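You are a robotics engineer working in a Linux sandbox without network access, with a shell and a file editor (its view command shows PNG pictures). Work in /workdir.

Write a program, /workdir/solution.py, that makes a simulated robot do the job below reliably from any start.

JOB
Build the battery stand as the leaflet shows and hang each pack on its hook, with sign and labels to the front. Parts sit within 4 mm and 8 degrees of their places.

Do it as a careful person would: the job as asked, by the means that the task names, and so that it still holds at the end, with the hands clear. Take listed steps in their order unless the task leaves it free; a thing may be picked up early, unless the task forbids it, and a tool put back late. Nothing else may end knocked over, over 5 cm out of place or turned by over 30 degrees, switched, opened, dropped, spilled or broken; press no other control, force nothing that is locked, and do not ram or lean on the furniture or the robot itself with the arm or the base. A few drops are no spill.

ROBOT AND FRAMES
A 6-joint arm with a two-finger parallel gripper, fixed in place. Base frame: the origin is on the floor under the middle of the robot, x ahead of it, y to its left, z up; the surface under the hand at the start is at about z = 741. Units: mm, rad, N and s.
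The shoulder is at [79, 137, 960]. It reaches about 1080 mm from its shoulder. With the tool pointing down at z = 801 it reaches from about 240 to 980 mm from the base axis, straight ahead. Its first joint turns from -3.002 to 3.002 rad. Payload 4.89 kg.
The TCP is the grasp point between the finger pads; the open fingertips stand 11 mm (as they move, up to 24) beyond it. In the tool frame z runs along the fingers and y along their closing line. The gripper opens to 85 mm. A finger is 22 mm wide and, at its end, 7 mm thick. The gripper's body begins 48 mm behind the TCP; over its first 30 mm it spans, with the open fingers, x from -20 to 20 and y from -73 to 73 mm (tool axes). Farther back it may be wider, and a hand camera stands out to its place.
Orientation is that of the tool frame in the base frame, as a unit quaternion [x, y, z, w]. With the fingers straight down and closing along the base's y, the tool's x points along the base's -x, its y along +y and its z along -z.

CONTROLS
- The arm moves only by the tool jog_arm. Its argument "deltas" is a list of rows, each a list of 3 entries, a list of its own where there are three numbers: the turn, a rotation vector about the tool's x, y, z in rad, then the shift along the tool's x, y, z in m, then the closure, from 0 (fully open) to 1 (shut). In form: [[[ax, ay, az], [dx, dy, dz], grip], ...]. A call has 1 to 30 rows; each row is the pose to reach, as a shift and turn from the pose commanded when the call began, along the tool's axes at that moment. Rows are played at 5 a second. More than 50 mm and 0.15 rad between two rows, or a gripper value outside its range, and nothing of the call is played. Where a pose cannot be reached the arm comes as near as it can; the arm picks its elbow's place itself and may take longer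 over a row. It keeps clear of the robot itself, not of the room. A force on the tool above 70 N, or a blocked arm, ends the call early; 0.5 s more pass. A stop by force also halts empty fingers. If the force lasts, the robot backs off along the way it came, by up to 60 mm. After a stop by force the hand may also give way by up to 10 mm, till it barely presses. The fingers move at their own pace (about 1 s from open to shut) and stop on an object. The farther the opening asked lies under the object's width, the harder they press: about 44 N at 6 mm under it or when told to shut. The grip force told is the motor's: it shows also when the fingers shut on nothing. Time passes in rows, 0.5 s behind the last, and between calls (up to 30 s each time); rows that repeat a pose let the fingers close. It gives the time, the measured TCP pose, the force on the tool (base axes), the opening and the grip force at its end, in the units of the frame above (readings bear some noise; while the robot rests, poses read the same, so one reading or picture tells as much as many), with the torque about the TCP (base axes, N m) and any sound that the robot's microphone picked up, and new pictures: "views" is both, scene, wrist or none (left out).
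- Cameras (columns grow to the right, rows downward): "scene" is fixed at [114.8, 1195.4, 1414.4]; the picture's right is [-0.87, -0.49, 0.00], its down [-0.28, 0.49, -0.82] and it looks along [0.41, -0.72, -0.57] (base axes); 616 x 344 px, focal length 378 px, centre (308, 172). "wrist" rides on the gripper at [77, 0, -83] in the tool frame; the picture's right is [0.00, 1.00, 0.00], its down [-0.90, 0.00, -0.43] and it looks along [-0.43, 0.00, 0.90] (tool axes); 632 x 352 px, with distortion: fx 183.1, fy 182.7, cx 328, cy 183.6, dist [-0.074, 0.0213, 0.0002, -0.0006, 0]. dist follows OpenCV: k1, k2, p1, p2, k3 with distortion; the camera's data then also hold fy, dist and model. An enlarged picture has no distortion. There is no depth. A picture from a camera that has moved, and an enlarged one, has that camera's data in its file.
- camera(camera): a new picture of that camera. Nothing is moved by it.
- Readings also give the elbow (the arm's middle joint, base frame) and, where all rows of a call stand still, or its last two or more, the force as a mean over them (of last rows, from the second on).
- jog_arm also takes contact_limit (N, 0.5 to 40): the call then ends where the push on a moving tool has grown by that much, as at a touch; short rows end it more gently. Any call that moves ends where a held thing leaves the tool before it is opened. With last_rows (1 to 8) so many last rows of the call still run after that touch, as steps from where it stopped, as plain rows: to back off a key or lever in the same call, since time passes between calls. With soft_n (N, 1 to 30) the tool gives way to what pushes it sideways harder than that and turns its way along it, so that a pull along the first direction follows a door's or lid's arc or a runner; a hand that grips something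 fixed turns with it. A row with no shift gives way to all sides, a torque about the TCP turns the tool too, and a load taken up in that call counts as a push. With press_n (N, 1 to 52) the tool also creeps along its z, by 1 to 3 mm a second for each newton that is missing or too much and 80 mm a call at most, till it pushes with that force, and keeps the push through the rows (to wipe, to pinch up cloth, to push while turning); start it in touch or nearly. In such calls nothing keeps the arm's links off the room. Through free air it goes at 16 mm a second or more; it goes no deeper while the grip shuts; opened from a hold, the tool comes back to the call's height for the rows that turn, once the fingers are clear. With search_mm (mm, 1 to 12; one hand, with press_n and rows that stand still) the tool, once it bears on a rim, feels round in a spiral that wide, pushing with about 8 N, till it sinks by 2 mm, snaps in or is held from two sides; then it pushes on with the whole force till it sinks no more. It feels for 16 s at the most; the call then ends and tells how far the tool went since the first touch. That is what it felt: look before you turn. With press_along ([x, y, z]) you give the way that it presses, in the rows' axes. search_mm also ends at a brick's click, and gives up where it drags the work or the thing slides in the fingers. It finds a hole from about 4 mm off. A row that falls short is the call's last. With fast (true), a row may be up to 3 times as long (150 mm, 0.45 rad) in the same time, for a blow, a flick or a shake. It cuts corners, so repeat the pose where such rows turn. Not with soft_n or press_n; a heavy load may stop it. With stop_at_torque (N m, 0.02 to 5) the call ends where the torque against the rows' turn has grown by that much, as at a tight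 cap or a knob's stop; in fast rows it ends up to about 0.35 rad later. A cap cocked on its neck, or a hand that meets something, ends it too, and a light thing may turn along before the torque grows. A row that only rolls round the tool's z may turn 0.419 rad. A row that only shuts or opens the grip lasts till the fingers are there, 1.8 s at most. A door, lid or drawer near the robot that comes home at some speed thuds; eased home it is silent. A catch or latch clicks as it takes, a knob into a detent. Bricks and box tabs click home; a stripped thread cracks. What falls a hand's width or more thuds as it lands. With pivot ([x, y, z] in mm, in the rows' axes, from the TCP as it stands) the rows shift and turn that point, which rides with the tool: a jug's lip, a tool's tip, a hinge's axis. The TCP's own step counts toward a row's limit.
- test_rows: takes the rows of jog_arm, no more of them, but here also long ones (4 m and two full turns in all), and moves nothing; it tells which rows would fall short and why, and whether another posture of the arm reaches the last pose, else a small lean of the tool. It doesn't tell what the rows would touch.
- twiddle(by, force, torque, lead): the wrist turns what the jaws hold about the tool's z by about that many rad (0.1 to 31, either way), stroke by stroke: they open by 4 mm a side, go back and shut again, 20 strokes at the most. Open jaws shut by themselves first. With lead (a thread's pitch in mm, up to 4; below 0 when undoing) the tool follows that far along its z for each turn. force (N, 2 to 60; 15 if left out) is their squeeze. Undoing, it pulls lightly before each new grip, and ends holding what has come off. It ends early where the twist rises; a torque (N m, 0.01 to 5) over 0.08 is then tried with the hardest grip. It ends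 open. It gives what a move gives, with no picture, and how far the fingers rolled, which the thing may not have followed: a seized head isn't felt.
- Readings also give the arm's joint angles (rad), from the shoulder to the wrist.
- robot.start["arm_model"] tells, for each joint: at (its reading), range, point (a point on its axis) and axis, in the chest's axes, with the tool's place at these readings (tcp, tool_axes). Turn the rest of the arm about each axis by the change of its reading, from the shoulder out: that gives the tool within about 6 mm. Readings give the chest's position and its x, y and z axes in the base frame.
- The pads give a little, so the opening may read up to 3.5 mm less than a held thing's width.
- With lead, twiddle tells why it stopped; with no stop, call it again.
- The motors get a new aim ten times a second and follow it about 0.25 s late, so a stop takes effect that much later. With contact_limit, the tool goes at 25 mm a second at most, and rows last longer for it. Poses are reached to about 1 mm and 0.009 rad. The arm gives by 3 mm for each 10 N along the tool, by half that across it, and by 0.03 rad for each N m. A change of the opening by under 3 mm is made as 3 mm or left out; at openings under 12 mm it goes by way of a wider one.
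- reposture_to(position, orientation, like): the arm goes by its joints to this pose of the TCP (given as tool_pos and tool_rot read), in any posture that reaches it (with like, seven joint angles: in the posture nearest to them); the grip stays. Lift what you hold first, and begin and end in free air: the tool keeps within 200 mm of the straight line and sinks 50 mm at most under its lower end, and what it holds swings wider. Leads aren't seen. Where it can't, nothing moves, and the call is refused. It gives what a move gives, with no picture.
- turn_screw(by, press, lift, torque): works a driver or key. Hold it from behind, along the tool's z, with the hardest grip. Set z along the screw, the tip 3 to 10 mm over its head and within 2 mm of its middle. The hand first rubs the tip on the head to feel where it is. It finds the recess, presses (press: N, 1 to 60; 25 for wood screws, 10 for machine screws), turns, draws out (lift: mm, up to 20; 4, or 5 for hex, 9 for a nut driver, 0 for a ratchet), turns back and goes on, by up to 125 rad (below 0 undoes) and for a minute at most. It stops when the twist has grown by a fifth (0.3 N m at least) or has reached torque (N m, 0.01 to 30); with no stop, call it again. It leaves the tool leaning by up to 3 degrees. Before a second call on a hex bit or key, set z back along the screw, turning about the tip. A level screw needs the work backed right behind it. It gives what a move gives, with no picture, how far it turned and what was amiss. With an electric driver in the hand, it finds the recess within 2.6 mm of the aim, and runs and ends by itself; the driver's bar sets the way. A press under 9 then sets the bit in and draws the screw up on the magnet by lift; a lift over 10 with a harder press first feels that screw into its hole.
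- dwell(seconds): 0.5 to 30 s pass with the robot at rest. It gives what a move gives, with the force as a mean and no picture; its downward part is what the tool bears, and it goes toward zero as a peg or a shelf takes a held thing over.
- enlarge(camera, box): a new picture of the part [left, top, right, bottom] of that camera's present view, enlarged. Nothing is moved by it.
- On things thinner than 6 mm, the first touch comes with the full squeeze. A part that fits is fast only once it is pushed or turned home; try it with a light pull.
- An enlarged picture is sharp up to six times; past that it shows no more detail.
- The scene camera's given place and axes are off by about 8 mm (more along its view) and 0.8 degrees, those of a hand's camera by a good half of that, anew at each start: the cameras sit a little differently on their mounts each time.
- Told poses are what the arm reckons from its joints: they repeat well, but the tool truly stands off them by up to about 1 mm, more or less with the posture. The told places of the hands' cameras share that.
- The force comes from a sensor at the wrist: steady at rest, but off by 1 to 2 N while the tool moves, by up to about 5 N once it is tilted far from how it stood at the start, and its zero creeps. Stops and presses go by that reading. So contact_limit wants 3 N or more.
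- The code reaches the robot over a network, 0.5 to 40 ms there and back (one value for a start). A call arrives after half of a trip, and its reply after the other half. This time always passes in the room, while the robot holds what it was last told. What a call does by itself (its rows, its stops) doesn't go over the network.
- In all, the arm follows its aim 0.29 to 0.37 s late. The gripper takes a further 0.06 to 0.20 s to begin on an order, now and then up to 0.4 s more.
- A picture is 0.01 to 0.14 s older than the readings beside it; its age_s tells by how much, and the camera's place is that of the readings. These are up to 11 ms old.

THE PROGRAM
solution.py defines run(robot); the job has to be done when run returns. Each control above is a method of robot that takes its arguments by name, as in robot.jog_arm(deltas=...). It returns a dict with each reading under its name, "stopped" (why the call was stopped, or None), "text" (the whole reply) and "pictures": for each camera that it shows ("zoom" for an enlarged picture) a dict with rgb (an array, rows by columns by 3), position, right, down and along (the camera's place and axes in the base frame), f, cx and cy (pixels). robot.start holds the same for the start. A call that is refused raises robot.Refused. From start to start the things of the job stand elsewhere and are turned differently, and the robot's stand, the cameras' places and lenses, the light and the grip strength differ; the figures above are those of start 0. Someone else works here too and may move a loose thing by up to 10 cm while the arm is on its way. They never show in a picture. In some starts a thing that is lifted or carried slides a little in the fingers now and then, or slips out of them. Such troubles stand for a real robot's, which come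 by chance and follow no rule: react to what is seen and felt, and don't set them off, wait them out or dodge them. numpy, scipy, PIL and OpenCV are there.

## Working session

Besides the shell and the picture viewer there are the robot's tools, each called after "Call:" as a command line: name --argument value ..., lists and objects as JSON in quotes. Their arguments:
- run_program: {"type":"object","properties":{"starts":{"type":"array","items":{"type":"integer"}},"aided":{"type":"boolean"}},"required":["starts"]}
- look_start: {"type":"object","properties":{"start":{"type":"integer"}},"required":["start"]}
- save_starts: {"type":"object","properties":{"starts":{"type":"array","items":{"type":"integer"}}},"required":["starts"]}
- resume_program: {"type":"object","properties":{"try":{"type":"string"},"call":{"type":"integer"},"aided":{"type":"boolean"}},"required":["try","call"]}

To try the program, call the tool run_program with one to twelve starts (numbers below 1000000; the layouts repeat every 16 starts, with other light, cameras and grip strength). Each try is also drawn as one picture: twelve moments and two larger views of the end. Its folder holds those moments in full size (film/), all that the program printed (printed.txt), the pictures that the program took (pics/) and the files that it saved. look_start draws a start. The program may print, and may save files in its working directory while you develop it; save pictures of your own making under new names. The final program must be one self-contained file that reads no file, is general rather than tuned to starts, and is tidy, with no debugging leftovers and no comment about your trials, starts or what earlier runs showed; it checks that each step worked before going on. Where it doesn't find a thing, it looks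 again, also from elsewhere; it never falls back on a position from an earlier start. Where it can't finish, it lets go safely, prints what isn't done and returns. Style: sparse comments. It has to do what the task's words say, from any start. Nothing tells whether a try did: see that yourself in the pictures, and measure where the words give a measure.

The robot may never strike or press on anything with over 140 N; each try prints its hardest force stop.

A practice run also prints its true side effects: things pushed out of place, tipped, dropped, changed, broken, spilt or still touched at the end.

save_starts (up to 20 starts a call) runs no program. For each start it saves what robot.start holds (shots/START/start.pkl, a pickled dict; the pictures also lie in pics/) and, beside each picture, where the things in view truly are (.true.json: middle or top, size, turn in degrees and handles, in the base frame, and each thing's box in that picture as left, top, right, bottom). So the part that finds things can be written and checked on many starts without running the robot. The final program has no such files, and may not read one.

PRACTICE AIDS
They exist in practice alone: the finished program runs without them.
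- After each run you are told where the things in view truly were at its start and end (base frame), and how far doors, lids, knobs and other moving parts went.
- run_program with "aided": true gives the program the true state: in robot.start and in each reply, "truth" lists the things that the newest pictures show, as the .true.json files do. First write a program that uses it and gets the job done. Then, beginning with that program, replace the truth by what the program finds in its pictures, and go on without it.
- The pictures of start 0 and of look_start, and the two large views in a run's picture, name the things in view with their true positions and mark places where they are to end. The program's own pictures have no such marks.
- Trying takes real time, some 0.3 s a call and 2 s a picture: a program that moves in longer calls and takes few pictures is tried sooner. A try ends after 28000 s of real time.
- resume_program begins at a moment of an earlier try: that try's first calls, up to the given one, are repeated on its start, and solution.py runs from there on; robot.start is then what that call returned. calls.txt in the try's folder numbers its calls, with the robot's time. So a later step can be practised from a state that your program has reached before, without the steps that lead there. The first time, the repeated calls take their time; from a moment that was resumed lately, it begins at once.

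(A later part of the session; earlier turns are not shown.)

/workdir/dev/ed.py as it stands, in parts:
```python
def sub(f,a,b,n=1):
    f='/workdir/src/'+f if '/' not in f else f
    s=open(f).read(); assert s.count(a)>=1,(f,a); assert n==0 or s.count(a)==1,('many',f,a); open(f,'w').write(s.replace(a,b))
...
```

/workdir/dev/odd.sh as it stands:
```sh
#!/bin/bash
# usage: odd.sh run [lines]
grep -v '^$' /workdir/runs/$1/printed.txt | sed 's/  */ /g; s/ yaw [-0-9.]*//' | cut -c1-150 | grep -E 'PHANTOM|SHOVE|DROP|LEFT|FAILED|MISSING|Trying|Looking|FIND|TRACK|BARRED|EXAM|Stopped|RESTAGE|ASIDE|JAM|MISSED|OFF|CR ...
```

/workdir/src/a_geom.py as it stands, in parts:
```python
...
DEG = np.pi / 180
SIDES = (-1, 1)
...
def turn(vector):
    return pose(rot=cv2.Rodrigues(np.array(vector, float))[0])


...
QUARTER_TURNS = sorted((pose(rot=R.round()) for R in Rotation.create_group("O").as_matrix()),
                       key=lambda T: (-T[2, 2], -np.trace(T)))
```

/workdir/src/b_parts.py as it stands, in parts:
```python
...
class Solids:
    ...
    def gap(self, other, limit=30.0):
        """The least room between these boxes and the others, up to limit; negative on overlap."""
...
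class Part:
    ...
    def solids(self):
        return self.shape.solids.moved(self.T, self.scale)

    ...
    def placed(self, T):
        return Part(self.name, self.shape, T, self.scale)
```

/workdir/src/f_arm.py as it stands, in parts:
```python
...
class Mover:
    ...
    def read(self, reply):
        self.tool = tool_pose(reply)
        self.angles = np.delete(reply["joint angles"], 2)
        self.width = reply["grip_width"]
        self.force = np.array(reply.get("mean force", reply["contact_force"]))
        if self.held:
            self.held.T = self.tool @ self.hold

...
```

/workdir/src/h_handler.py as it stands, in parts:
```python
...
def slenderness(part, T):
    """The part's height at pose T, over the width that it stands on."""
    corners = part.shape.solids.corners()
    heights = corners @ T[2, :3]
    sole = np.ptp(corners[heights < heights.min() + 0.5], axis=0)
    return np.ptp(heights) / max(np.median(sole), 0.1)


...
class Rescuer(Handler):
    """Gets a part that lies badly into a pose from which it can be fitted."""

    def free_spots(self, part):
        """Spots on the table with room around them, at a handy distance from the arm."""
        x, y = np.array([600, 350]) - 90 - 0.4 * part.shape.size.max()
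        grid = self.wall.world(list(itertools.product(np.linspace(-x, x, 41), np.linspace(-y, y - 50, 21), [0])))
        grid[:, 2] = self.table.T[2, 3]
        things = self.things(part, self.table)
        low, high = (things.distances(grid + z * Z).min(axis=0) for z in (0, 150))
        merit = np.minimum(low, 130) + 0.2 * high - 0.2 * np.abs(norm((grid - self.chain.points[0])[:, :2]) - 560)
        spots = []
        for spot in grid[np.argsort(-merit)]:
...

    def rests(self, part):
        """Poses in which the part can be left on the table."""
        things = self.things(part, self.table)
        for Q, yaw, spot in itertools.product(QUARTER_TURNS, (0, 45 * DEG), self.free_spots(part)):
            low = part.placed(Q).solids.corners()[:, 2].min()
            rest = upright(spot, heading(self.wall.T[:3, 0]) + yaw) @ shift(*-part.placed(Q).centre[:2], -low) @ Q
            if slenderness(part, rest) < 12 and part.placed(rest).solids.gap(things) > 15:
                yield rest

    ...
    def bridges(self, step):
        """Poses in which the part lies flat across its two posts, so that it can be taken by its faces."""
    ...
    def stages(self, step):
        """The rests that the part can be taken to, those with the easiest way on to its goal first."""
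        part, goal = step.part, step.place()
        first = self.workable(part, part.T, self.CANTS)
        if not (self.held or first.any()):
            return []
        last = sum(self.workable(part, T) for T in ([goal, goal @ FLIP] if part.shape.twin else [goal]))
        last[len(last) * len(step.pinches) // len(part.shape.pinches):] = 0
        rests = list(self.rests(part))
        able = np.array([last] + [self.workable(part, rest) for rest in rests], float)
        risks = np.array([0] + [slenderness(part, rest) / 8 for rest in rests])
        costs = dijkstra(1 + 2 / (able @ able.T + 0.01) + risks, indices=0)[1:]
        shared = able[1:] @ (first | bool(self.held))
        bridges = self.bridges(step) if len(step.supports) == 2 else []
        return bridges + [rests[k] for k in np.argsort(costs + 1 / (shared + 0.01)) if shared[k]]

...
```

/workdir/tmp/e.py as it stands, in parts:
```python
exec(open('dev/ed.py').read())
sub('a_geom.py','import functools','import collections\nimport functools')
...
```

View /workdir/runs/025_start23/film.png

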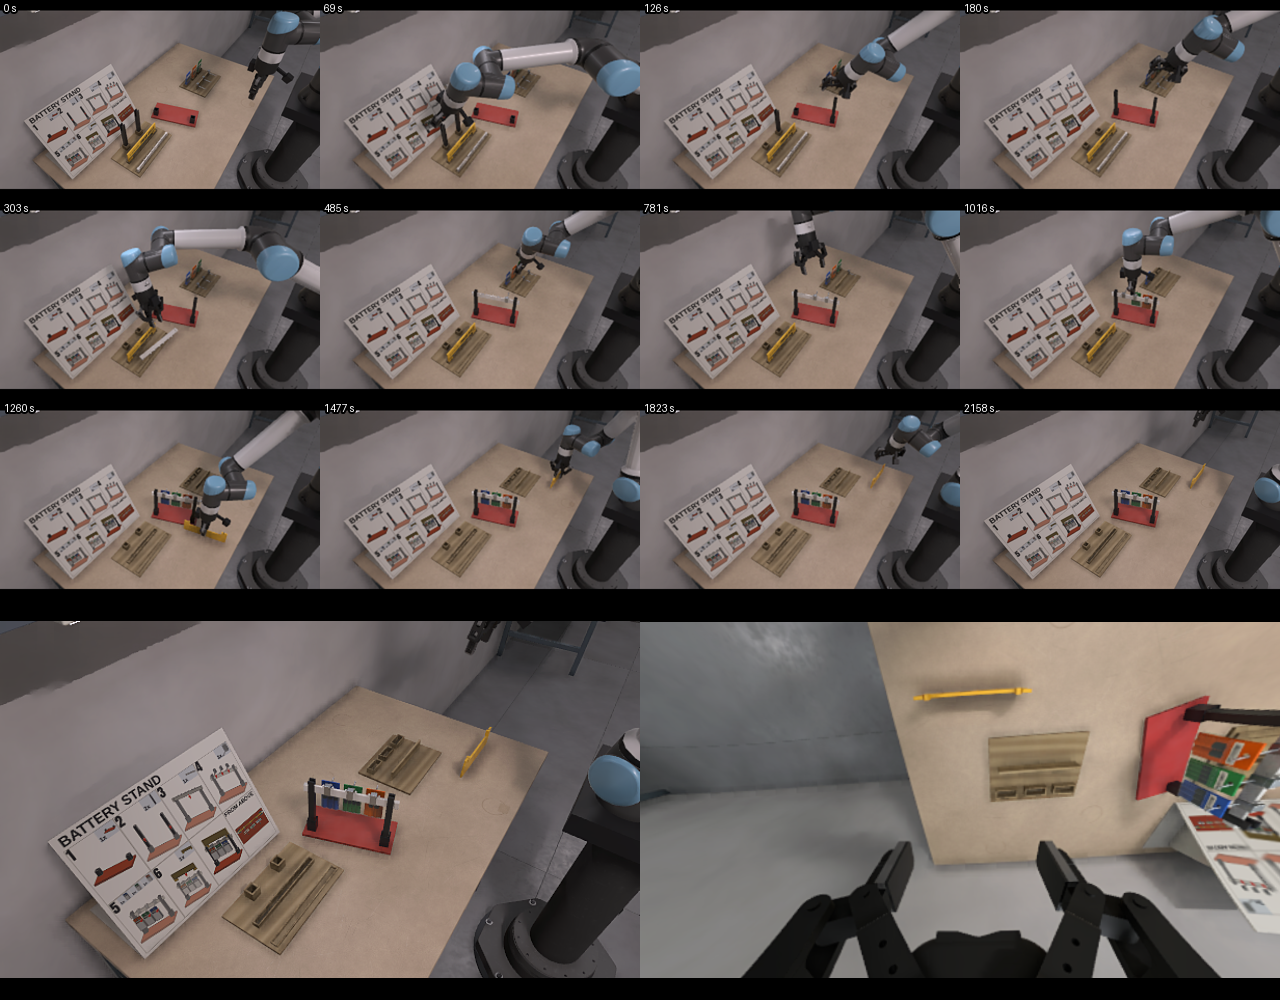

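```bash
cd /workdir && for s in 17 18 16; do echo "== $s"; bash dev/odd.sh 025_start$s 50 | grep -v -E 'SOUND|FIND' | cut -c1-125; done; sed -n '/\[362\]/,/\[391\]/p' runs/025_start23/printed.txt | cut -c1-170 | head -20
```

```text
== 17
[148] DROP cross bar [-185.9 202. 256.1]
Trying again: the cross bar slipped out of the fingers.
[181] EXAMINE cross bar [500.1 712.3 744.8] 0.47 [513. 710. 741.9][ 63.8 -78.2 -77.1] ERR [-0.6 0.7 0. ] tilt 90.6/90
[181] RESTAGE cross bar [ 0. 1. -0.] [-270.2 -101.3 5.3]
Trying again: the fingers missed the cross bar.
[214] EXAMINE cross bar [500.2 712.3 741.6] 0.47 [518.3 709.7 741.2][ 63.2 -76.9 -77.5] ERR [-0.1 0.4 0.7] tilt 89.4/90
[214] RESTAGE cross bar [0. 1. 0.] [-270.1 -96.1 4.9]
[224] STOPPED stopped in row 4: the held thing left the tool; the commanded pose is now the measured one [-2.3 0.1 1.3]
Trying again: the cross bar slipped out of the fingers.
[254] EXAMINE cross bar [500.8 714.8 743.2] 0.32 [513.1 710. 741. ][ 58.2 -83.4 -84.1] ERR [0.9 0.1 1. ] tilt 89.5/90
[275] EXAMINE cross bar [500.5 715.5 742.7] 0.35 [513.7 710.3 742.1][ 59.7 -85.8 -82.1] ERR [0.5 0.6 0.5] tilt 92.2/90
[286] EXAMINE cross bar [464.4 610.9 855.3] 0.39 [513.2 710.5 742.9][-81.8 -57.7 51.9] ERR [-0.4 -0.8 0.9] tilt 95.4/90
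[305] EXAMINE cross bar [500.8 714.6 742.8] 0.33 [512.9 709.9 740.9][ 58.2 -83.2 -84.2] ERR [1. 0. 1.1] tilt 89.3/90
[327] EXAMINE cross bar [606.5 121.8 849. ] 0.04 [600. 153. 839.4][-97. 108.6 64.4] ERR [ 279.3 -42. -492.2] tilt 128.2/90 BI
[337] EXAMINE cross bar [565.9 183.3 841.1] 0.10 [603. 221.7 851.1][-92.4 89.6 42.6] ERR [ 189.5 -130.2 -448.1] tilt 123.0/90
[337] RESTAGE cross bar [ 0. -1. -0.1] [-272.6 -100.6 5.2]
[364] LEFT [ 0. -1. -0.] [-11. -69.6 185.6]
[474] STOPPED stopped in row 11: the held thing left the tool; the commanded pose is now the measured one [-0.6 0.4 -0.6]
Trying again: the hook slipped out of the fingers.
[501] EXAMINE hook [531.9 167.6 771.8] 0.47 [558.2 167.2 757.2][ 2. 0.1 -90.7] ERR [-0.2 -1. 0.3] tilt 1.8/1
[638] measure orange pack 0.30 MISSING ERR [-0.8 5.8 3.3] tilt 0.0/2 BIG mark -0.34
[650] TRACK foot [0. 0. 0.][0. 0. 0.] ERR [-0.1 -0.2 -0.4] tilt 0.0/0
[656] measure orange pack 0.26 MISSING ERR [-0.8 5.8 3.3] tilt 0.0/2 BIG mark -0.22
[665] EXAMINE orange pack [456. 475.5 852. ] 0.68 [454.2 474.3 806.4][ 2.1 -0.6 -57.9] ERR [-0.1 0.1 1.1] tilt 2.1/2
[665] check orange pack OFF [-0.1 -3.8 -0.9]
[867] measure sign 0.24 MISSING ERR [ 1. -17.3 0.4] tilt 0.0/0 BIG mark 0.83
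[879] TRACK board [-0.5 16.8 -1.4][ 0. 0. -4.4] ERR [ 0.6 -0.4 -1.4] tilt 0.0/0
[898] DROP sign [-94.6 179.2 275.7]
Trying again: the sign slipped out of the fingers.
[931] EXAMINE sign [570.6 592.5 774.2] 0.77 [570.6 593.6 740.6][ 1.9 1.8 -95.1] ERR [ 0.7 -0.5 0.7] tilt 2.4/2
The stand is built and the packs hang on their hooks.
== 18
[134] measure cross bar 0.16 MISSING ERR [-146.5 -43.9 8. ] tilt 0.0/0 BIG 
[146] TRACK board [0. 0. 0.][0. 0. 0.] ERR [1.2 0. 0.6] tilt 0.0/0
[152] measure cross bar 0.17 MISSING ERR [-146.5 -43.9 8. ] tilt 0.0/0 BIG 
[162] EXAMINE cross bar [564.5 548.2 753. ] 0.52 [587.9 397.3 732.2][ -0.3 0.3 175.2] ERR [ 0.1 -0.3 0.5] tilt 0.3/0
[175] DROP cross bar [ 20.1 -12.7 227.8]
Trying again: the cross bar slipped out of the fingers.
[207] EXAMINE cross bar [542.2 272.2 758.1] 0.64 [542.6 271.8 743.5][ -0.3 0.1 -37.1] ERR [-0.2 -0.3 -0.3] tilt 0.3/0
[400] STOPPED stopped in row 8: the held thing left the tool; the commanded pose is now the measured one [-0.3 0.2 0.3]
Trying again: the orange pack slipped out of the fingers.
[427] EXAMINE orange pack [631.9 -37.2 784.6] 0.83 [632. -37.1 739.7][ 0.1 -0.2 -87.6] ERR [-0. -0.1 -0. ] tilt 0.2/0
[638] DROP sign [ 93.8 -169.3 277.3]
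Trying again: the sign slipped out of the fingers.
[671] EXAMINE sign [606.3 386. 747.2] 0.86 [589.7 415. 747.5][ -31.3 112.9 -109.6] ERR [-0.2 -0.3 0.1] tilt 92.1/92
[671] RESTAGE sign [ 0. -1. -0.] [-136.2 -4.8 14.2]
[696] LEFT [-0. -1. -0.] [ 32. -76.6 187.4]
The stand is built and the packs hang on their hooks.
== 16
[155] DROP cross bar [ 0.7 41.4 248.3]
Trying again: the cross bar slipped out of the fingers.
[178] EXAMINE cross bar [438. 536.7 893.8] 0.65 [491.5 589.6 755.7][88.6 17.7 14.1] ERR [-0.2 1.7 0.2] tilt 90.0/89
[178] RESTAGE cross bar [-0. 1. -0.] [-123.6 -5. 17. ]
[204] LEFT [-0. -1. 0.] [-85.3 -65.7 181.3]
[605] DROP sign [ 50.6 219.2 232.1]
Trying again: the sign slipped out of the fingers.
[638] EXAMINE sign [428.8 726.8 758.5] 0.93 [460.8 728.9 761.6][ 75.4 -71.4 -63.1] ERR [ 0.2 1. -0.3] tilt 96.4/96
[638] RESTAGE sign [ 0. 1. -0.1] [-277.3 -60.5 19.3]
[661] LEFT [ 0. 1. -0.] [-90.2 -65.8 181.4]
The stand is built and the packs hang on their hooks.
[362]   LEFT [-0.  0.  1.] [-145.2 -233.4   13.4]
[362] ===== hook 3 t 640.8
[368] measure cross bar 0.61 [-0.  -0.   0.2][-0.2  0.1  0. ] ERR [ 0.3 -0.5  0.9] yaw -0.3 tilt 0.1/0 
[374] measure hook 0.51 [-0.6 -0.3 -0.1][-0.8  0.5  0.4] ERR [ 0.5 -0.5  0.4] yaw 0.6 tilt 0.9/0 
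[374] take hook [-0.   0.  35.2][ -0. 180.   0.] lean 1 open 26
[378] confirm hook 0.49 [-0.2  0.2  0. ][ 0.1  1.3 -0.1] ERR [ 0.6 -0.3  0.4] yaw 0.5 tilt 1.9/0
[383]   closed 0.0
Trying again: the fingers missed the hook.
[385] ===== hook 4 t 678.8
[391] measure cross bar 0.63 [ 0.  -0.  -0.3][ 0.1 -0.1 -0. ] ERR [ 0.3 -0.5  0.5] yaw -0.4 tilt 0.3/0 
```

```bash
cd /workdir && cat dev/ed.py && python - <<'E'
exec(open('dev/ed.py').read())
sub('src/h_handler.py','''    def rests(self, part):
        """Poses in which the part can be left on the table."""
        things = self.things(part, self.table)
        for Q, yaw, spot in itertools.product(QUARTER_TURNS, (0, 45 * DEG), self.free_spots(part)):
''','''    def rests(self, part, turns=None):
        """Poses in which the part can be left on the table: turned as given, else on any side that it stays on."""
        things, turns = self.things(part, self.table), turns or [Q for Q in QUARTER_TURNS if slenderness(part, Q) < 12]
        for Q, yaw, spot in itertools.product(turns, (0, 45 * DEG), self.free_spots(part)):
''')
sub('src/h_handler.py','''            if slenderness(part, rest) < 12 and part.placed(rest).solids.gap(things) > 15:''','''            if part.placed(rest).solids.gap(things) > 15:''')
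sub('src/h_handler.py','''        bridges = self.bridges(step) if len(step.supports) == 2 else []
        return bridges + [rests''','''        flat = self.bridges(step) + list(self.rests(part, self.LEANING)) if len(step.supports) == 2 else []
        return flat + [rests''')
sub('src/h_handler.py','''can be fitted."""

    def free_spots''','''can be fitted."""
    LEANING = [turn(X * side * 130 * DEG) for side in SIDES]    # left like this, an upturned plate lies down flat

    def free_spots''')
E
cat dev/t_rescue2.py; cat dev/t_bridge.py; sed -n 1,103p dev/lib.py | head -60
```

```text
def sub(f,a,b,n=1):
    f='/workdir/src/'+f if '/' not in f else f
    s=open(f).read(); assert s.count(a)>=1,(f,a); assert n==0 or s.count(a)==1,('many',f,a); open(f,'w').write(s.replace(a,b))
def between(f,a,b,new):
    f='/workdir/src/'+f if '/' not in f else f
    s=open(f).read(); i=s.index(a); j=s.index(b,i+1) if b else len(s); open(f,'w').write(s[:i]+new+s[j:])
__name__='x'; exec(open('/workdir/dev/t_rescue.py').read())
rng=np.random.default_rng(int(sys.argv[1])); Rs=runs('020_'); names=sys.argv[3].split(',')
for n in range(int(sys.argv[2])):
    R=Rs[rng.integers(len(Rs))]; name=names[n%len(names)]
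    es=[e for e in R.kind('regauge') if name in e['parts'][e['index']][0]]; B=R.state(es[rng.integers(len(es))]); p=B.held; B.held=None
    st=[s for s in steps_of(B) if s.part is p][0]; foot=st.part and [q for q in B.parts if q.name=='foot'][0]; board=[q for q in B.parts if q.name==('hb' if name in('hook','pack') else 'fb')][0]
    while True:
        k=rng.uniform(-.1,1.1); at=foot.T[:3,3]*k+board.T[:3,3]*(1-k)+np.r_[rng.normal(0,50,2),0]; Q=QUARTER_TURNS[rng.integers(24)]
        if slenderness(p,Q)>4: continue
        T=upright(at,rng.uniform(0,7))@shift(*-p.placed(Q).centre[:2],-p.placed(Q).solids.corners()[:,2].min())@Q
        z=next((z for z in (0,8*p.scale,12*p.scale,14*p.scale) if p.placed(shift(z=z+1)@T).solids.gap(B.things(p))>0),None)
        if z is not None: break
    p.T=shift(z=z)@T; p.base=None
    print(R.name,p.name,Q[2,:3].astype(int),'z%.0f'%z,apply(inv(foot.T),p.centre)[:2].round(),'->',solve(B,st),flush=True)
exec(open('/workdir/dev/lib.py').read())
for R in runs(sys.argv[1]):
    for name in ('bar','sign'):
        es=[e for e in R.kind('regauge') if name in e['parts'][e['index']][0]]
        if not es: continue
        B=R.state(es[0]); p=B.held; B.held=None; st=[s for s in steps_of(B) if s.part is p][0]; t=time.time()
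        print(R.name,name,[(int(lean(g.T@g.tool)/DEG),int(lean(st.place()@g.tool)/DEG)) for r in B.bridges(st) if r[2,1]>0 for g in [B.plan(p,r,st.place(),st.pinches)]],'%.1f'%(time.time()-t),end=' | ')
    print()
import glob, pickle, sys, time, os
from PIL import Image
for _f in sorted(glob.glob('/workdir/src/*.py')): exec(compile(open(_f).read(),_f,'exec'))
np.set_printoptions(precision=2,suppress=True,linewidth=170)
def draw(shot,parts,others=(),k=1,crop=None):
    im=cv2.resize((255*(shot.rgb.clip(0,255)/255)**.75).astype(np.uint8),None,fx=k,fy=k,interpolation=cv2.INTER_CUBIC)
    for part in parts:
        e=Edges(part,shot,part.solids+(others or Solids())+shot.cover)
        if not e.count: continue
        e.measure(4); pl,m=e.nearest(np.zeros(e.count),1.)
        for p,w in zip(e.pixels,m):
            cv2.circle(im,tuple(np.rint(((p+.5)*k-.5)*16).astype(int)),12,(0,255,0) if w>.4 else (255,0,255),-1,cv2.LINE_AA,4)
    return im
def tile(ims,cols,name='tmp/a.png',sc=1):
    h=max(i.shape[0] for i in ims); w=max(i.shape[1] for i in ims); rows=(len(ims)+cols-1)//cols
    M=np.zeros((h*rows,w*cols,3),np.uint8)
    for k,i in enumerate(ims): M[k//cols*h:k//cols*h+i.shape[0],k%cols*w:k%cols*w+i.shape[1]]=i
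    if sc!=1: M=cv2.resize(M,None,fx=sc,fy=sc,interpolation=cv2.INTER_AREA)
    Image.fromarray(M).save('/workdir/'+name)
def show(T): return f'{T[:3,3]} {turn_of(T)/DEG}'
def merit(sights,others,width):
    tot=0;n=0
    for part,shot in sights:
        e=Edges(part,shot,part.solids+(others or Solids())+shot.cover)
        if e.count:
            e.measure(int(3*width+1)); tot+=e.nearest(np.zeros(e.count),width)[1]@e.weight; n+=e.weight.sum()
    return tot/max(n,1)
def tune(make,P,sets,refit,plan=((3,2.),(1.5,1.5),(.6,1.),(.4,1.))):
    def put(Q):
        sh=make(**Q)
        for sights,_ in sets:
            for part,_ in sights: part.shape=sh
    for span,width in plan:
        for k in P:
            xs=P[k]+np.linspace(-span,span,9); ys=[]
            for x in xs:
                put({**P,k:x}); ys.append(np.mean([merit(s,o,width) for s,o in sets]))
            P[k]=round(float(xs[np.argmax(ndimage.gaussian_filter1d(ys,.7,mode='nearest'))]),2)
        put(P); r=refit()
    print(P,r)
    return P
def grid(im,u0,u1,v0,v1,k,st=5):
    im=np.ascontiguousarray(im); o=im.copy()
    for u in range(int(np.ceil(u0/st))*st,int(u1),st):
        x=int((u-u0)*k); cv2.line(o,(x,0),(x,9999),(255,0,0) if u%(2*st) else (0,0,255),1)
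        if u%(2*st)==0: cv2.putText(im,str(u),(x+2,12),0,.4,(0,0,0),1)
    for v in range(int(np.ceil(v0/st))*st,int(v1),st):
        y=int((v1-v)*k); cv2.line(o,(0,y),(9999,y),(255,0,0) if v%(2*st) else (0,0,255),1)
        if v%(2*st)==0: cv2.putText(im,str(v),(2,y-2),0,.4,(0,0,0),1)
    return cv2.addWeighted(im,.7,o,.3,0)
def ortho(shot,O,U,V,u0,u1,v0,v1,k,st=5):
    u,v=np.meshgrid(np.arange(u0,u1,1/k),np.arange(v1,v0,-1/k))
    im=shot.sample(shot.project(O+u[...,None]*U+v[...,None]*V)).astype(np.uint8)
    return grid(im,u0,u1,v0,v1,k,st)
SH={'table':TABLE,'pedestal':PEDESTAL,'foot':FOOT,'sign':SIGN,'cross bar':BAR,'bar':BAR,'post':POST,'hook':HOOK,'fb':FRAME_BOARD,'hb':HOOK_BOARD,'leaflet':LEAFLET,'wall':WALL,**{c+' pack':PACKS[c] for c in PACKS}}
NAMES={'post':'forked post','cross bar':'cross bar','sign':'header sign','hook':'display hook','foot':'stand foot','fb':'frame parts board','hb':'hook and battery board',**{c+' pack':'battery pack' for c in PACKS}}
def load_old(f):
    L=pickle.load(open(f,'rb'))
    for r in L:
        m=Mount(); m.T=r['mount']; r['shot']=Shot(r['pic'],m,Solids(*r['cover']),r['most']); ps=[]
```

```bash
cd /workdir && export OMP_NUM_THREADS=1; cat dev/t_rescue.py; sed -e 's/if slenderness(p,Q)>4: continue/if Q[2,2]>-.9: continue/' dev/t_rescue2.py > dev/t_rescue3.py; timeout 500 python dev/t_rescue3.py 1 8 sign,bar
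```

```text
exec(open('/workdir/dev/lib.py').read())
def solve(B,st,verbose=True):
    p=st.part; out=[]; t=time.time()
    for _ in range(5):
        g=B.plan(p,p.T,st.place(),st.pinches)
        if g: out.append('GO(%.0f,%.0f,w%.0f)'%(lean(g.T@g.tool)/DEG,lean(st.place()@g.tool)/DEG,g.opening)); break
        for rest in B.stages(st):
            g=B.plan(p,p.T,rest,p.shape.pinches)
            if g: p.T=rest; out.append('%s@%s'%(rest[2,:3].round().astype(int),apply(inv(B.wall.T),p.centre)[:2].round().astype(int))); break
        else:
            L=[]; B.grip=B.release=lambda *a:None
            def move(T,*a,**k): L.append(T); B.tool=T
            B.move=move
            try: T=p.T; B.shove(p); p.lost=False; p.T=pose((L[1]-L[0])[:3,3]*.8)@T; out.append('SHOVE %.0f/%.0f'%(norm((L[1]-L[0])[:3,3]),lean(L[0])/DEG))
            except Trouble: out.append('STUCK'); break
    return ' '.join(out)+' %.0fs'%(time.time()-t)
if __name__=='__main__':
    for a in sys.argv[1:]:
        r,call=a.split(':'); R=Run(r); e=[e for e in R.kind('measure') if e['call']<int(call)][-1]; B=R.state(e)
        p=B.parts[e['index'][0]] if len(e['index'])==1 else [p for p in B.parts if p.lost][0]; p.lost=False; st=[s for s in steps_of(B) if s.part is p][0]
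        print(a,p.name,solve(B,st),flush=True)
020/27 sign [ 0  0 -1] z11 [40.  0.] -> [ 0 -1 -1]@[-127 -174] [ 0 -1  0]@[  -3 -105] GO(77,13,w20) 29s
020/3 cross bar [ 0  0 -1] z12 [-55.  16.] -> [ 0 -1 -1]@[ 21 113] [ 0 -1  0]@[   5 -108] GO(77,15,w20) 34s
020/5 sign [ 0  0 -1] z11 [-63.  10.] -> [ 0 -1 -1]@[-275 -174] [ 0 -1  0]@[ -4 -24] GO(77,15,w20) 27s
020/8 cross bar [ 0  0 -1] z0 [-26. 109.] -> [ 0 -1 -1]@[ 413 -163] [0 1 0]@[-14 -33] GO(77,13,w20) 34s
020/27 sign [ 0  0 -1] z7 [143.  81.] -> [ 0 -1 -1]@[-127 -174] [ 0 -1  0]@[  -3 -105] GO(77,13,w20) 31s
020/7 cross bar [ 0  0 -1] z7 [125.  31.] -> [ 0 -1 -1]@[ 124 -163] [ 0 -1  0]@[-56 -30] GO(77,20,w20) 27s
020/11 sign [ 0  0 -1] z11 [ 0. 59.] -> [ 0 -1 -1]@[-127 -174] [ 0 -1  0]@[  -3 -106] GO(77,13,w20) 30s
020/27 cross bar [ 0  0 -1] z11 [51. 51.] -> [ 0  0 -1]@[-124 -163] [ 0  0 -1]@[-124 -163] [ 0  0 -1]@[-124 -163] [ 0  0 -1]@[-124 -163] [ 0  0 -1]@[-124 -163] 59s
```

```bash
cd /workdir && cat src/f_arm.py
```

```text
# ---------------------------------------------------------------- moving

class Chain:
    """The arm's kinematics, for choosing poses that it can reach."""
    # How far the upper arm may lean back without meeting the robot's mast, by the first joint's angle.
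    MAST = (-1.6, -1.2, 0.35, 0.6, 0.8, 1.5), (-0.15, -0.55, -0.55, -0.32, -0.24, -0.19)

    def __init__(self, start):
        model = start["arm_model"]
        chest = pose(start["chest position"], np.array(start["chest axes"]).T)
        used = [i for i, axis in enumerate(model["axis"]) if any(axis)]
        self.home = np.array(model["at"])[used]
        self.range = np.array(model["range"])[used]
        self.points = apply(chest, np.array(model["point"])[used])
        self.axes = unit(np.array(model["axis"])[used] @ chest[:3, :3].T)
        self.tool = tool_pose(start)

    def forward(self, q):
        """The tool's pose, and each joint's axis and a point on it."""
        R, t = np.eye(3), np.zeros(3)
        axes, points = [], []
        for axis, point, angle in zip(self.axes, self.points, q - self.home):
            axes.append(R @ axis)
            points.append(R @ point + t)
            R = R @ cv2.Rodrigues(axis * angle)[0]
            t = points[-1] - R @ point
        return pose(t, R) @ self.tool, np.array(axes), np.array(points)

    def links(self, q):
        """The bulk of the forearm and the wrist."""
        _, axes, points = self.forward(q)
        ends = [*points[2:5], points[5] - 100 * axes[5]]
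        boxes = []
        for a, b, before, beyond in zip(ends, ends[1:], (50, 45, 40), (35, 55, 55)):
            along = unit(b - a)
            frame = upright(a, heading(along)) @ turn(-Y * np.arcsin(along[2]))
            boxes.append(Box((-before, norm(b - a) + beyond), 42, 42, frame=frame))
        return Solids.of(boxes)

    def bearing(self, point):
        return heading(point - self.points[0])

    def joints(self, T, margin=0.25):
        """Joint angles for a tool pose in the starting posture, or None."""
        q = self.home.copy()
        q[0] += wrap(self.bearing(apply(T, -300 * Z)) - self.bearing(self.tool[:3, 3]))
        plumb = turn(swing(T[:3, 2], -Z)) @ T
        q[5] += heading(self.forward(q)[0][:3, :3].T @ plumb[:3, 0])
        for _ in range(25):
            now, axes, points = self.forward(q)
            error = np.r_[(T - now)[:3, 3] / 300, turn_of(T @ inv(now))]
            if norm(error) < 2e-3:
                q[5] = wrap(q[5])
                room = np.minimum(q - self.range[:, 0], self.range[:, 1] - q) * (1, 1, 1, 3, 1, 3)
                good = room.min() > margin and abs(np.sin(q[4])) > 0.15 + margin
                return q if good and q[1] > np.interp(q[0], *self.MAST) + (margin - 0.2) / 3 else None
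            jacobian = np.hstack([np.cross(axes, now[:3, 3] - points) / 300, axes]).T
            step = np.linalg.solve(jacobian.T @ jacobian + 1e-3 * np.eye(6), jacobian.T @ error)
            q += step / max(1, norm(step) / 0.6)
        return None

    def arc(self, A, B, step=40.0, angle=0.13):
        """Poses on the way from A to B that swings round the first joint."""
        sweep = self.bearing(B[:3, 3]) - self.bearing(A[:3, 3])
        base = pose(self.points[0])
        length = abs(sweep) * max(norm((T - base)[:2, 3]) for T in (A, B))
        poses = self.line(A, base @ turn(-Z * sweep) @ inv(base) @ B, step, angle, length / step)
        return [base @ turn(Z * sweep * (k + 1) / len(poses)) @ inv(base) @ T for k, T in enumerate(poses)]

    def line(self, A, B, step=40.0, angle=0.13, extra=0):
        """Poses on the straight way from A to B, rolling the way that the wrist allows."""
        leans = [swing(-Z, T[:3, 2]) for T in (A, B)]
        yaws = [heading(-(turn(-v) @ T)[:3, 0]) for v, T in zip(leans, (A, B))]
        roll = wrap(yaws[1] - yaws[0])
        if abs(roll) > 0.15 or norm((B - A)[:3, 3]) > 60:
            qa, qb = self.joints(A, -0.1), self.joints(B, -0.1)
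            if qa is not None and qb is not None:
                allowed = (qb[0] - qa[0]) - (qb[5] - qa[5])
                roll = allowed + wrap(roll - allowed)
        sweep = abs(roll) + norm(leans[1] - leans[0])
        count = int(np.ceil(max(np.hypot(norm((B - A)[:3, 3]) / step, extra), sweep / angle + extra, 1)))
        return [pose(A[:3, 3] + k * (B - A)[:3, 3]) @ turn(leans[0] + k * (leans[1] - leans[0]))
                @ hand((0, 0, 0), yaws[0] + k * roll) for k in np.arange(1, count + 1) / count]


def tool_pose(reply):
    return pose(reply["tool_pos"], Rotation.from_quat(reply["tool_rot"]).as_matrix())


class Mover:
    """Moves the tool, and what it holds, clear of the things that it knows."""

    def __init__(self, robot):
        self.robot = robot
        self.chain = Chain(robot.start)
        self.table, self.wall = Part("table", TABLE, shift(z=TABLE_HEIGHT)), Part("wall", WALL)
        self.wall.lost = True
        self.parts = [self.table, self.wall, Part("pedestal", PEDESTAL)]
        self.held = self.hold = None
        self.closure = 0.0
        self.read(robot.start)
        self.aim = self.tool.copy()

    def read(self, reply):
        self.tool = tool_pose(reply)
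        self.angles = np.delete(reply["joint angles"], 2)
        self.width = reply["grip_width"]
        self.force = np.array(reply.get("mean force", reply["contact_force"]))
        if self.held:
            self.held.T = self.tool @ self.hold

    def anchor(self, T):
        """Takes T for the commanded pose, as far as the readings bear that out."""
        self.aim = T.copy()
        if norm((T - self.tool)[:3, 3]) > 1.2:
            self.aim[:3, 3] = self.tool[:3, 3]
        if norm(turn_of(T @ inv(self.tool))) > 0.014:
            self.aim[:3, :3] = self.tool[:3, :3]

    def rows(self, poses):
        steps = [inv(self.aim) @ T for T in poses]
        return [[turn_of(D).tolist(), (D[:3, 3] / 1000).tolist(), self.closure] for D in steps]

    def play(self, poses, **options):
        """Runs through the poses; returns why it was stopped, or None."""
        for first in range(0, len(poses), 30):
            chunk, before = poses[first:first + 30], self.width
            reply = self.robot.jog_arm(deltas=self.rows(chunk), **options)
            self.read(reply)
            stopped = reply["stopped"]
            if not stopped and norm((chunk[-1] - self.tool)[:3, 3]) > 12:
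                stopped = "the arm fell short"
            self.anchor(chunk[-1])
            if self.held and (self.width < 0.4 * before or "left the tool" in (stopped or "")):
                part, self.held = self.held, None
                part.lost = True
                raise Trouble(f"the {part.name} slipped out of the fingers")
            if stopped:
                return stopped
        return None

    def move(self, T, step=40.0, **options):
        return self.play(self.chain.line(self.aim, T, step) + [T], **options)

    def grip(self, width):
        self.closure = float(np.clip(1 - width / 85, 0, 1))
        self.play([self.aim])

    def weigh(self):
        self.play([self.aim] * 7)
        return self.force

    def settle(self, T, point):
        """Corrects the aim until this point of the tool's frame reads as it should at pose T."""
        for _ in range(4):
            error, twist = apply(T, point) - apply(self.tool, point), turn_of(T @ inv(self.tool))
            aim = self.aim.copy()
            if np.abs(twist).max() > 0.007:
                aim[:3, :3] = turn(0.7 * twist)[:3, :3] @ aim[:3, :3]
                error = (T - self.tool)[:3, 3]
            elif np.abs(error).max() < 0.55:
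                break
            self.play([pose(np.clip(0.9 * error, -2, 2) * (np.abs(error) > 0.45)) @ aim] * 2)
        self.anchor(T)

    def things(self, *skip):
        return sum((p.solids for p in self.parts if not (p.lost or p is self.held or p in skip)), Solids())

    @contextlib.contextmanager
    def avoiding(self, part):
        self.parts.append(part)
        try:
            yield
        finally:
            self.parts.remove(part)

    def load(self):
        """The hand and what it holds, with room for that to slide, in the tool's frame."""
        carried = self.held.shape.solids.moved(self.hold, self.held.scale) if self.held else Solids()
        return gripper(self.width) + carried + carried.moved(shift(z=15))

    def clearance(self, T, things, load, margin=0.25):
        """The room around the arm and its load at a tool pose; far below zero if out of reach."""
        q = self.chain.joints(T, margin)
        if q is None:
            return -np.inf
        links = self.chain.links(q)
        forearm = Solids(links.frames[0], links.halves[0])
        return min((load.moved(T) + links).gap(things), OPEN_HAND.moved(T).gap(forearm))

    def headroom(self, T, margin):
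        return self.clearance(T, Solids() if self.wall.lost else self.wall.solids, gripper(self.width), margin)

    def raised(self, T, z):
        """The pose at height z, drawn in until it is within reach and clear of the shelf."""
        T = shift(z=z - T[2, 3]) @ T
        for _ in range(12):
            if self.headroom(T, 0.2) > 20:
                break
            T = pose(-20 * direction(self.chain.bearing(T[:3, 3]), np.pi / 2)) @ T
        return T

    def detours(self, A, B):
        """Rows of the room wanted and the stops on a way: straight, over the top, or beginning and ending aside."""
        for wanted, aside in [(18, 0 * Z), (5, 0 * Z)] + [(5, aside) for aside in ring(10 * Z, 45)[::2]]:
            a, b = (pose(aside) @ T for T in (A, B))
            yield wanted, [A, a, b, B]
            for rise in (0, 30, 60, 100, 140, 190, 240, 300):
                z = max(a[2, 3], b[2, 3]) + rise
                yield wanted, [A, a, self.raised(a, z), self.raised(b, z), b, B]

    def route(self, B):
        """The poses of a free way to B, or None."""
        A, things, load = self.aim, self.things(), self.load()
        ends = [(T[:3, 3], max(self.clearance(T, things, load, -0.1), least)) for T, least in ((A, -20), (B, 0))]

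        def free(T, wanted):
            need = min(wanted, *(room - 1.5 + 0.3 * max(0, norm(T[:3, 3] - at) - 45) for at, room in ends))
            return self.clearance(T, things, load, 0.1) > need

        for wanted, stops in self.detours(A, B):
            legs = [(a, b) for a, b in zip(stops, stops[1:]) if not np.allclose(a, b)]
            if all(free(T, wanted) for a, b in legs for T in self.chain.arc(a, b, 20, 0.2)):
                route = [T for a, b in legs for T in self.chain.arc(a, b) + [b]] + [B]
                verdict = self.robot.test_rows(deltas=self.rows(route[::1 + len(route) // 30]))
                if "robot's body" not in verdict["text"]:
                    return route
        return None

    def go(self, B, route=None):
        route = route or self.route(B)
        stopped = self.play(route) if route else "there is no free way for the arm"
        if stopped:
            raise Trouble(stopped)
```

```bash
cd /workdir && export OMP_NUM_THREADS=1; python - <<'E'
exec(open('dev/ed.py').read())
sub('src/h_handler.py','''    LEANING = [turn(X * side * 130 * DEG) for side in SIDES]    # left like this, an upturned plate lies down flat
''','''    # An upturned plate that is left leaning like this lies down flat.
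    LEANING = [turn(X * angle * DEG) for angle in (-130, 130, -148, 148)]
''')
E
timeout 500 python dev/t_rescue3.py 1 8 sign,bar | tail -3
```

```text
020/7 cross bar [ 0  0 -1] z7 [125.  31.] -> [ 0 -1 -1]@[ 124 -163] [ 0 -1  0]@[-56 -30] GO(77,20,w20) 27s
020/11 sign [ 0  0 -1] z11 [ 0. 59.] -> [ 0 -1 -1]@[-127 -174] [ 0 -1  0]@[  -3 -106] GO(77,13,w20) 30s
020/27 cross bar [ 0  0 -1] z11 [51. 51.] -> [ 0  1 -1]@[-124 -163] [ 0  1 -1]@[-124 -163] [ 0  1 -1]@[-124 -163] [ 0  1 -1]@[-124 -163] [ 0  1 -1]@[-124 -163] 67s
```

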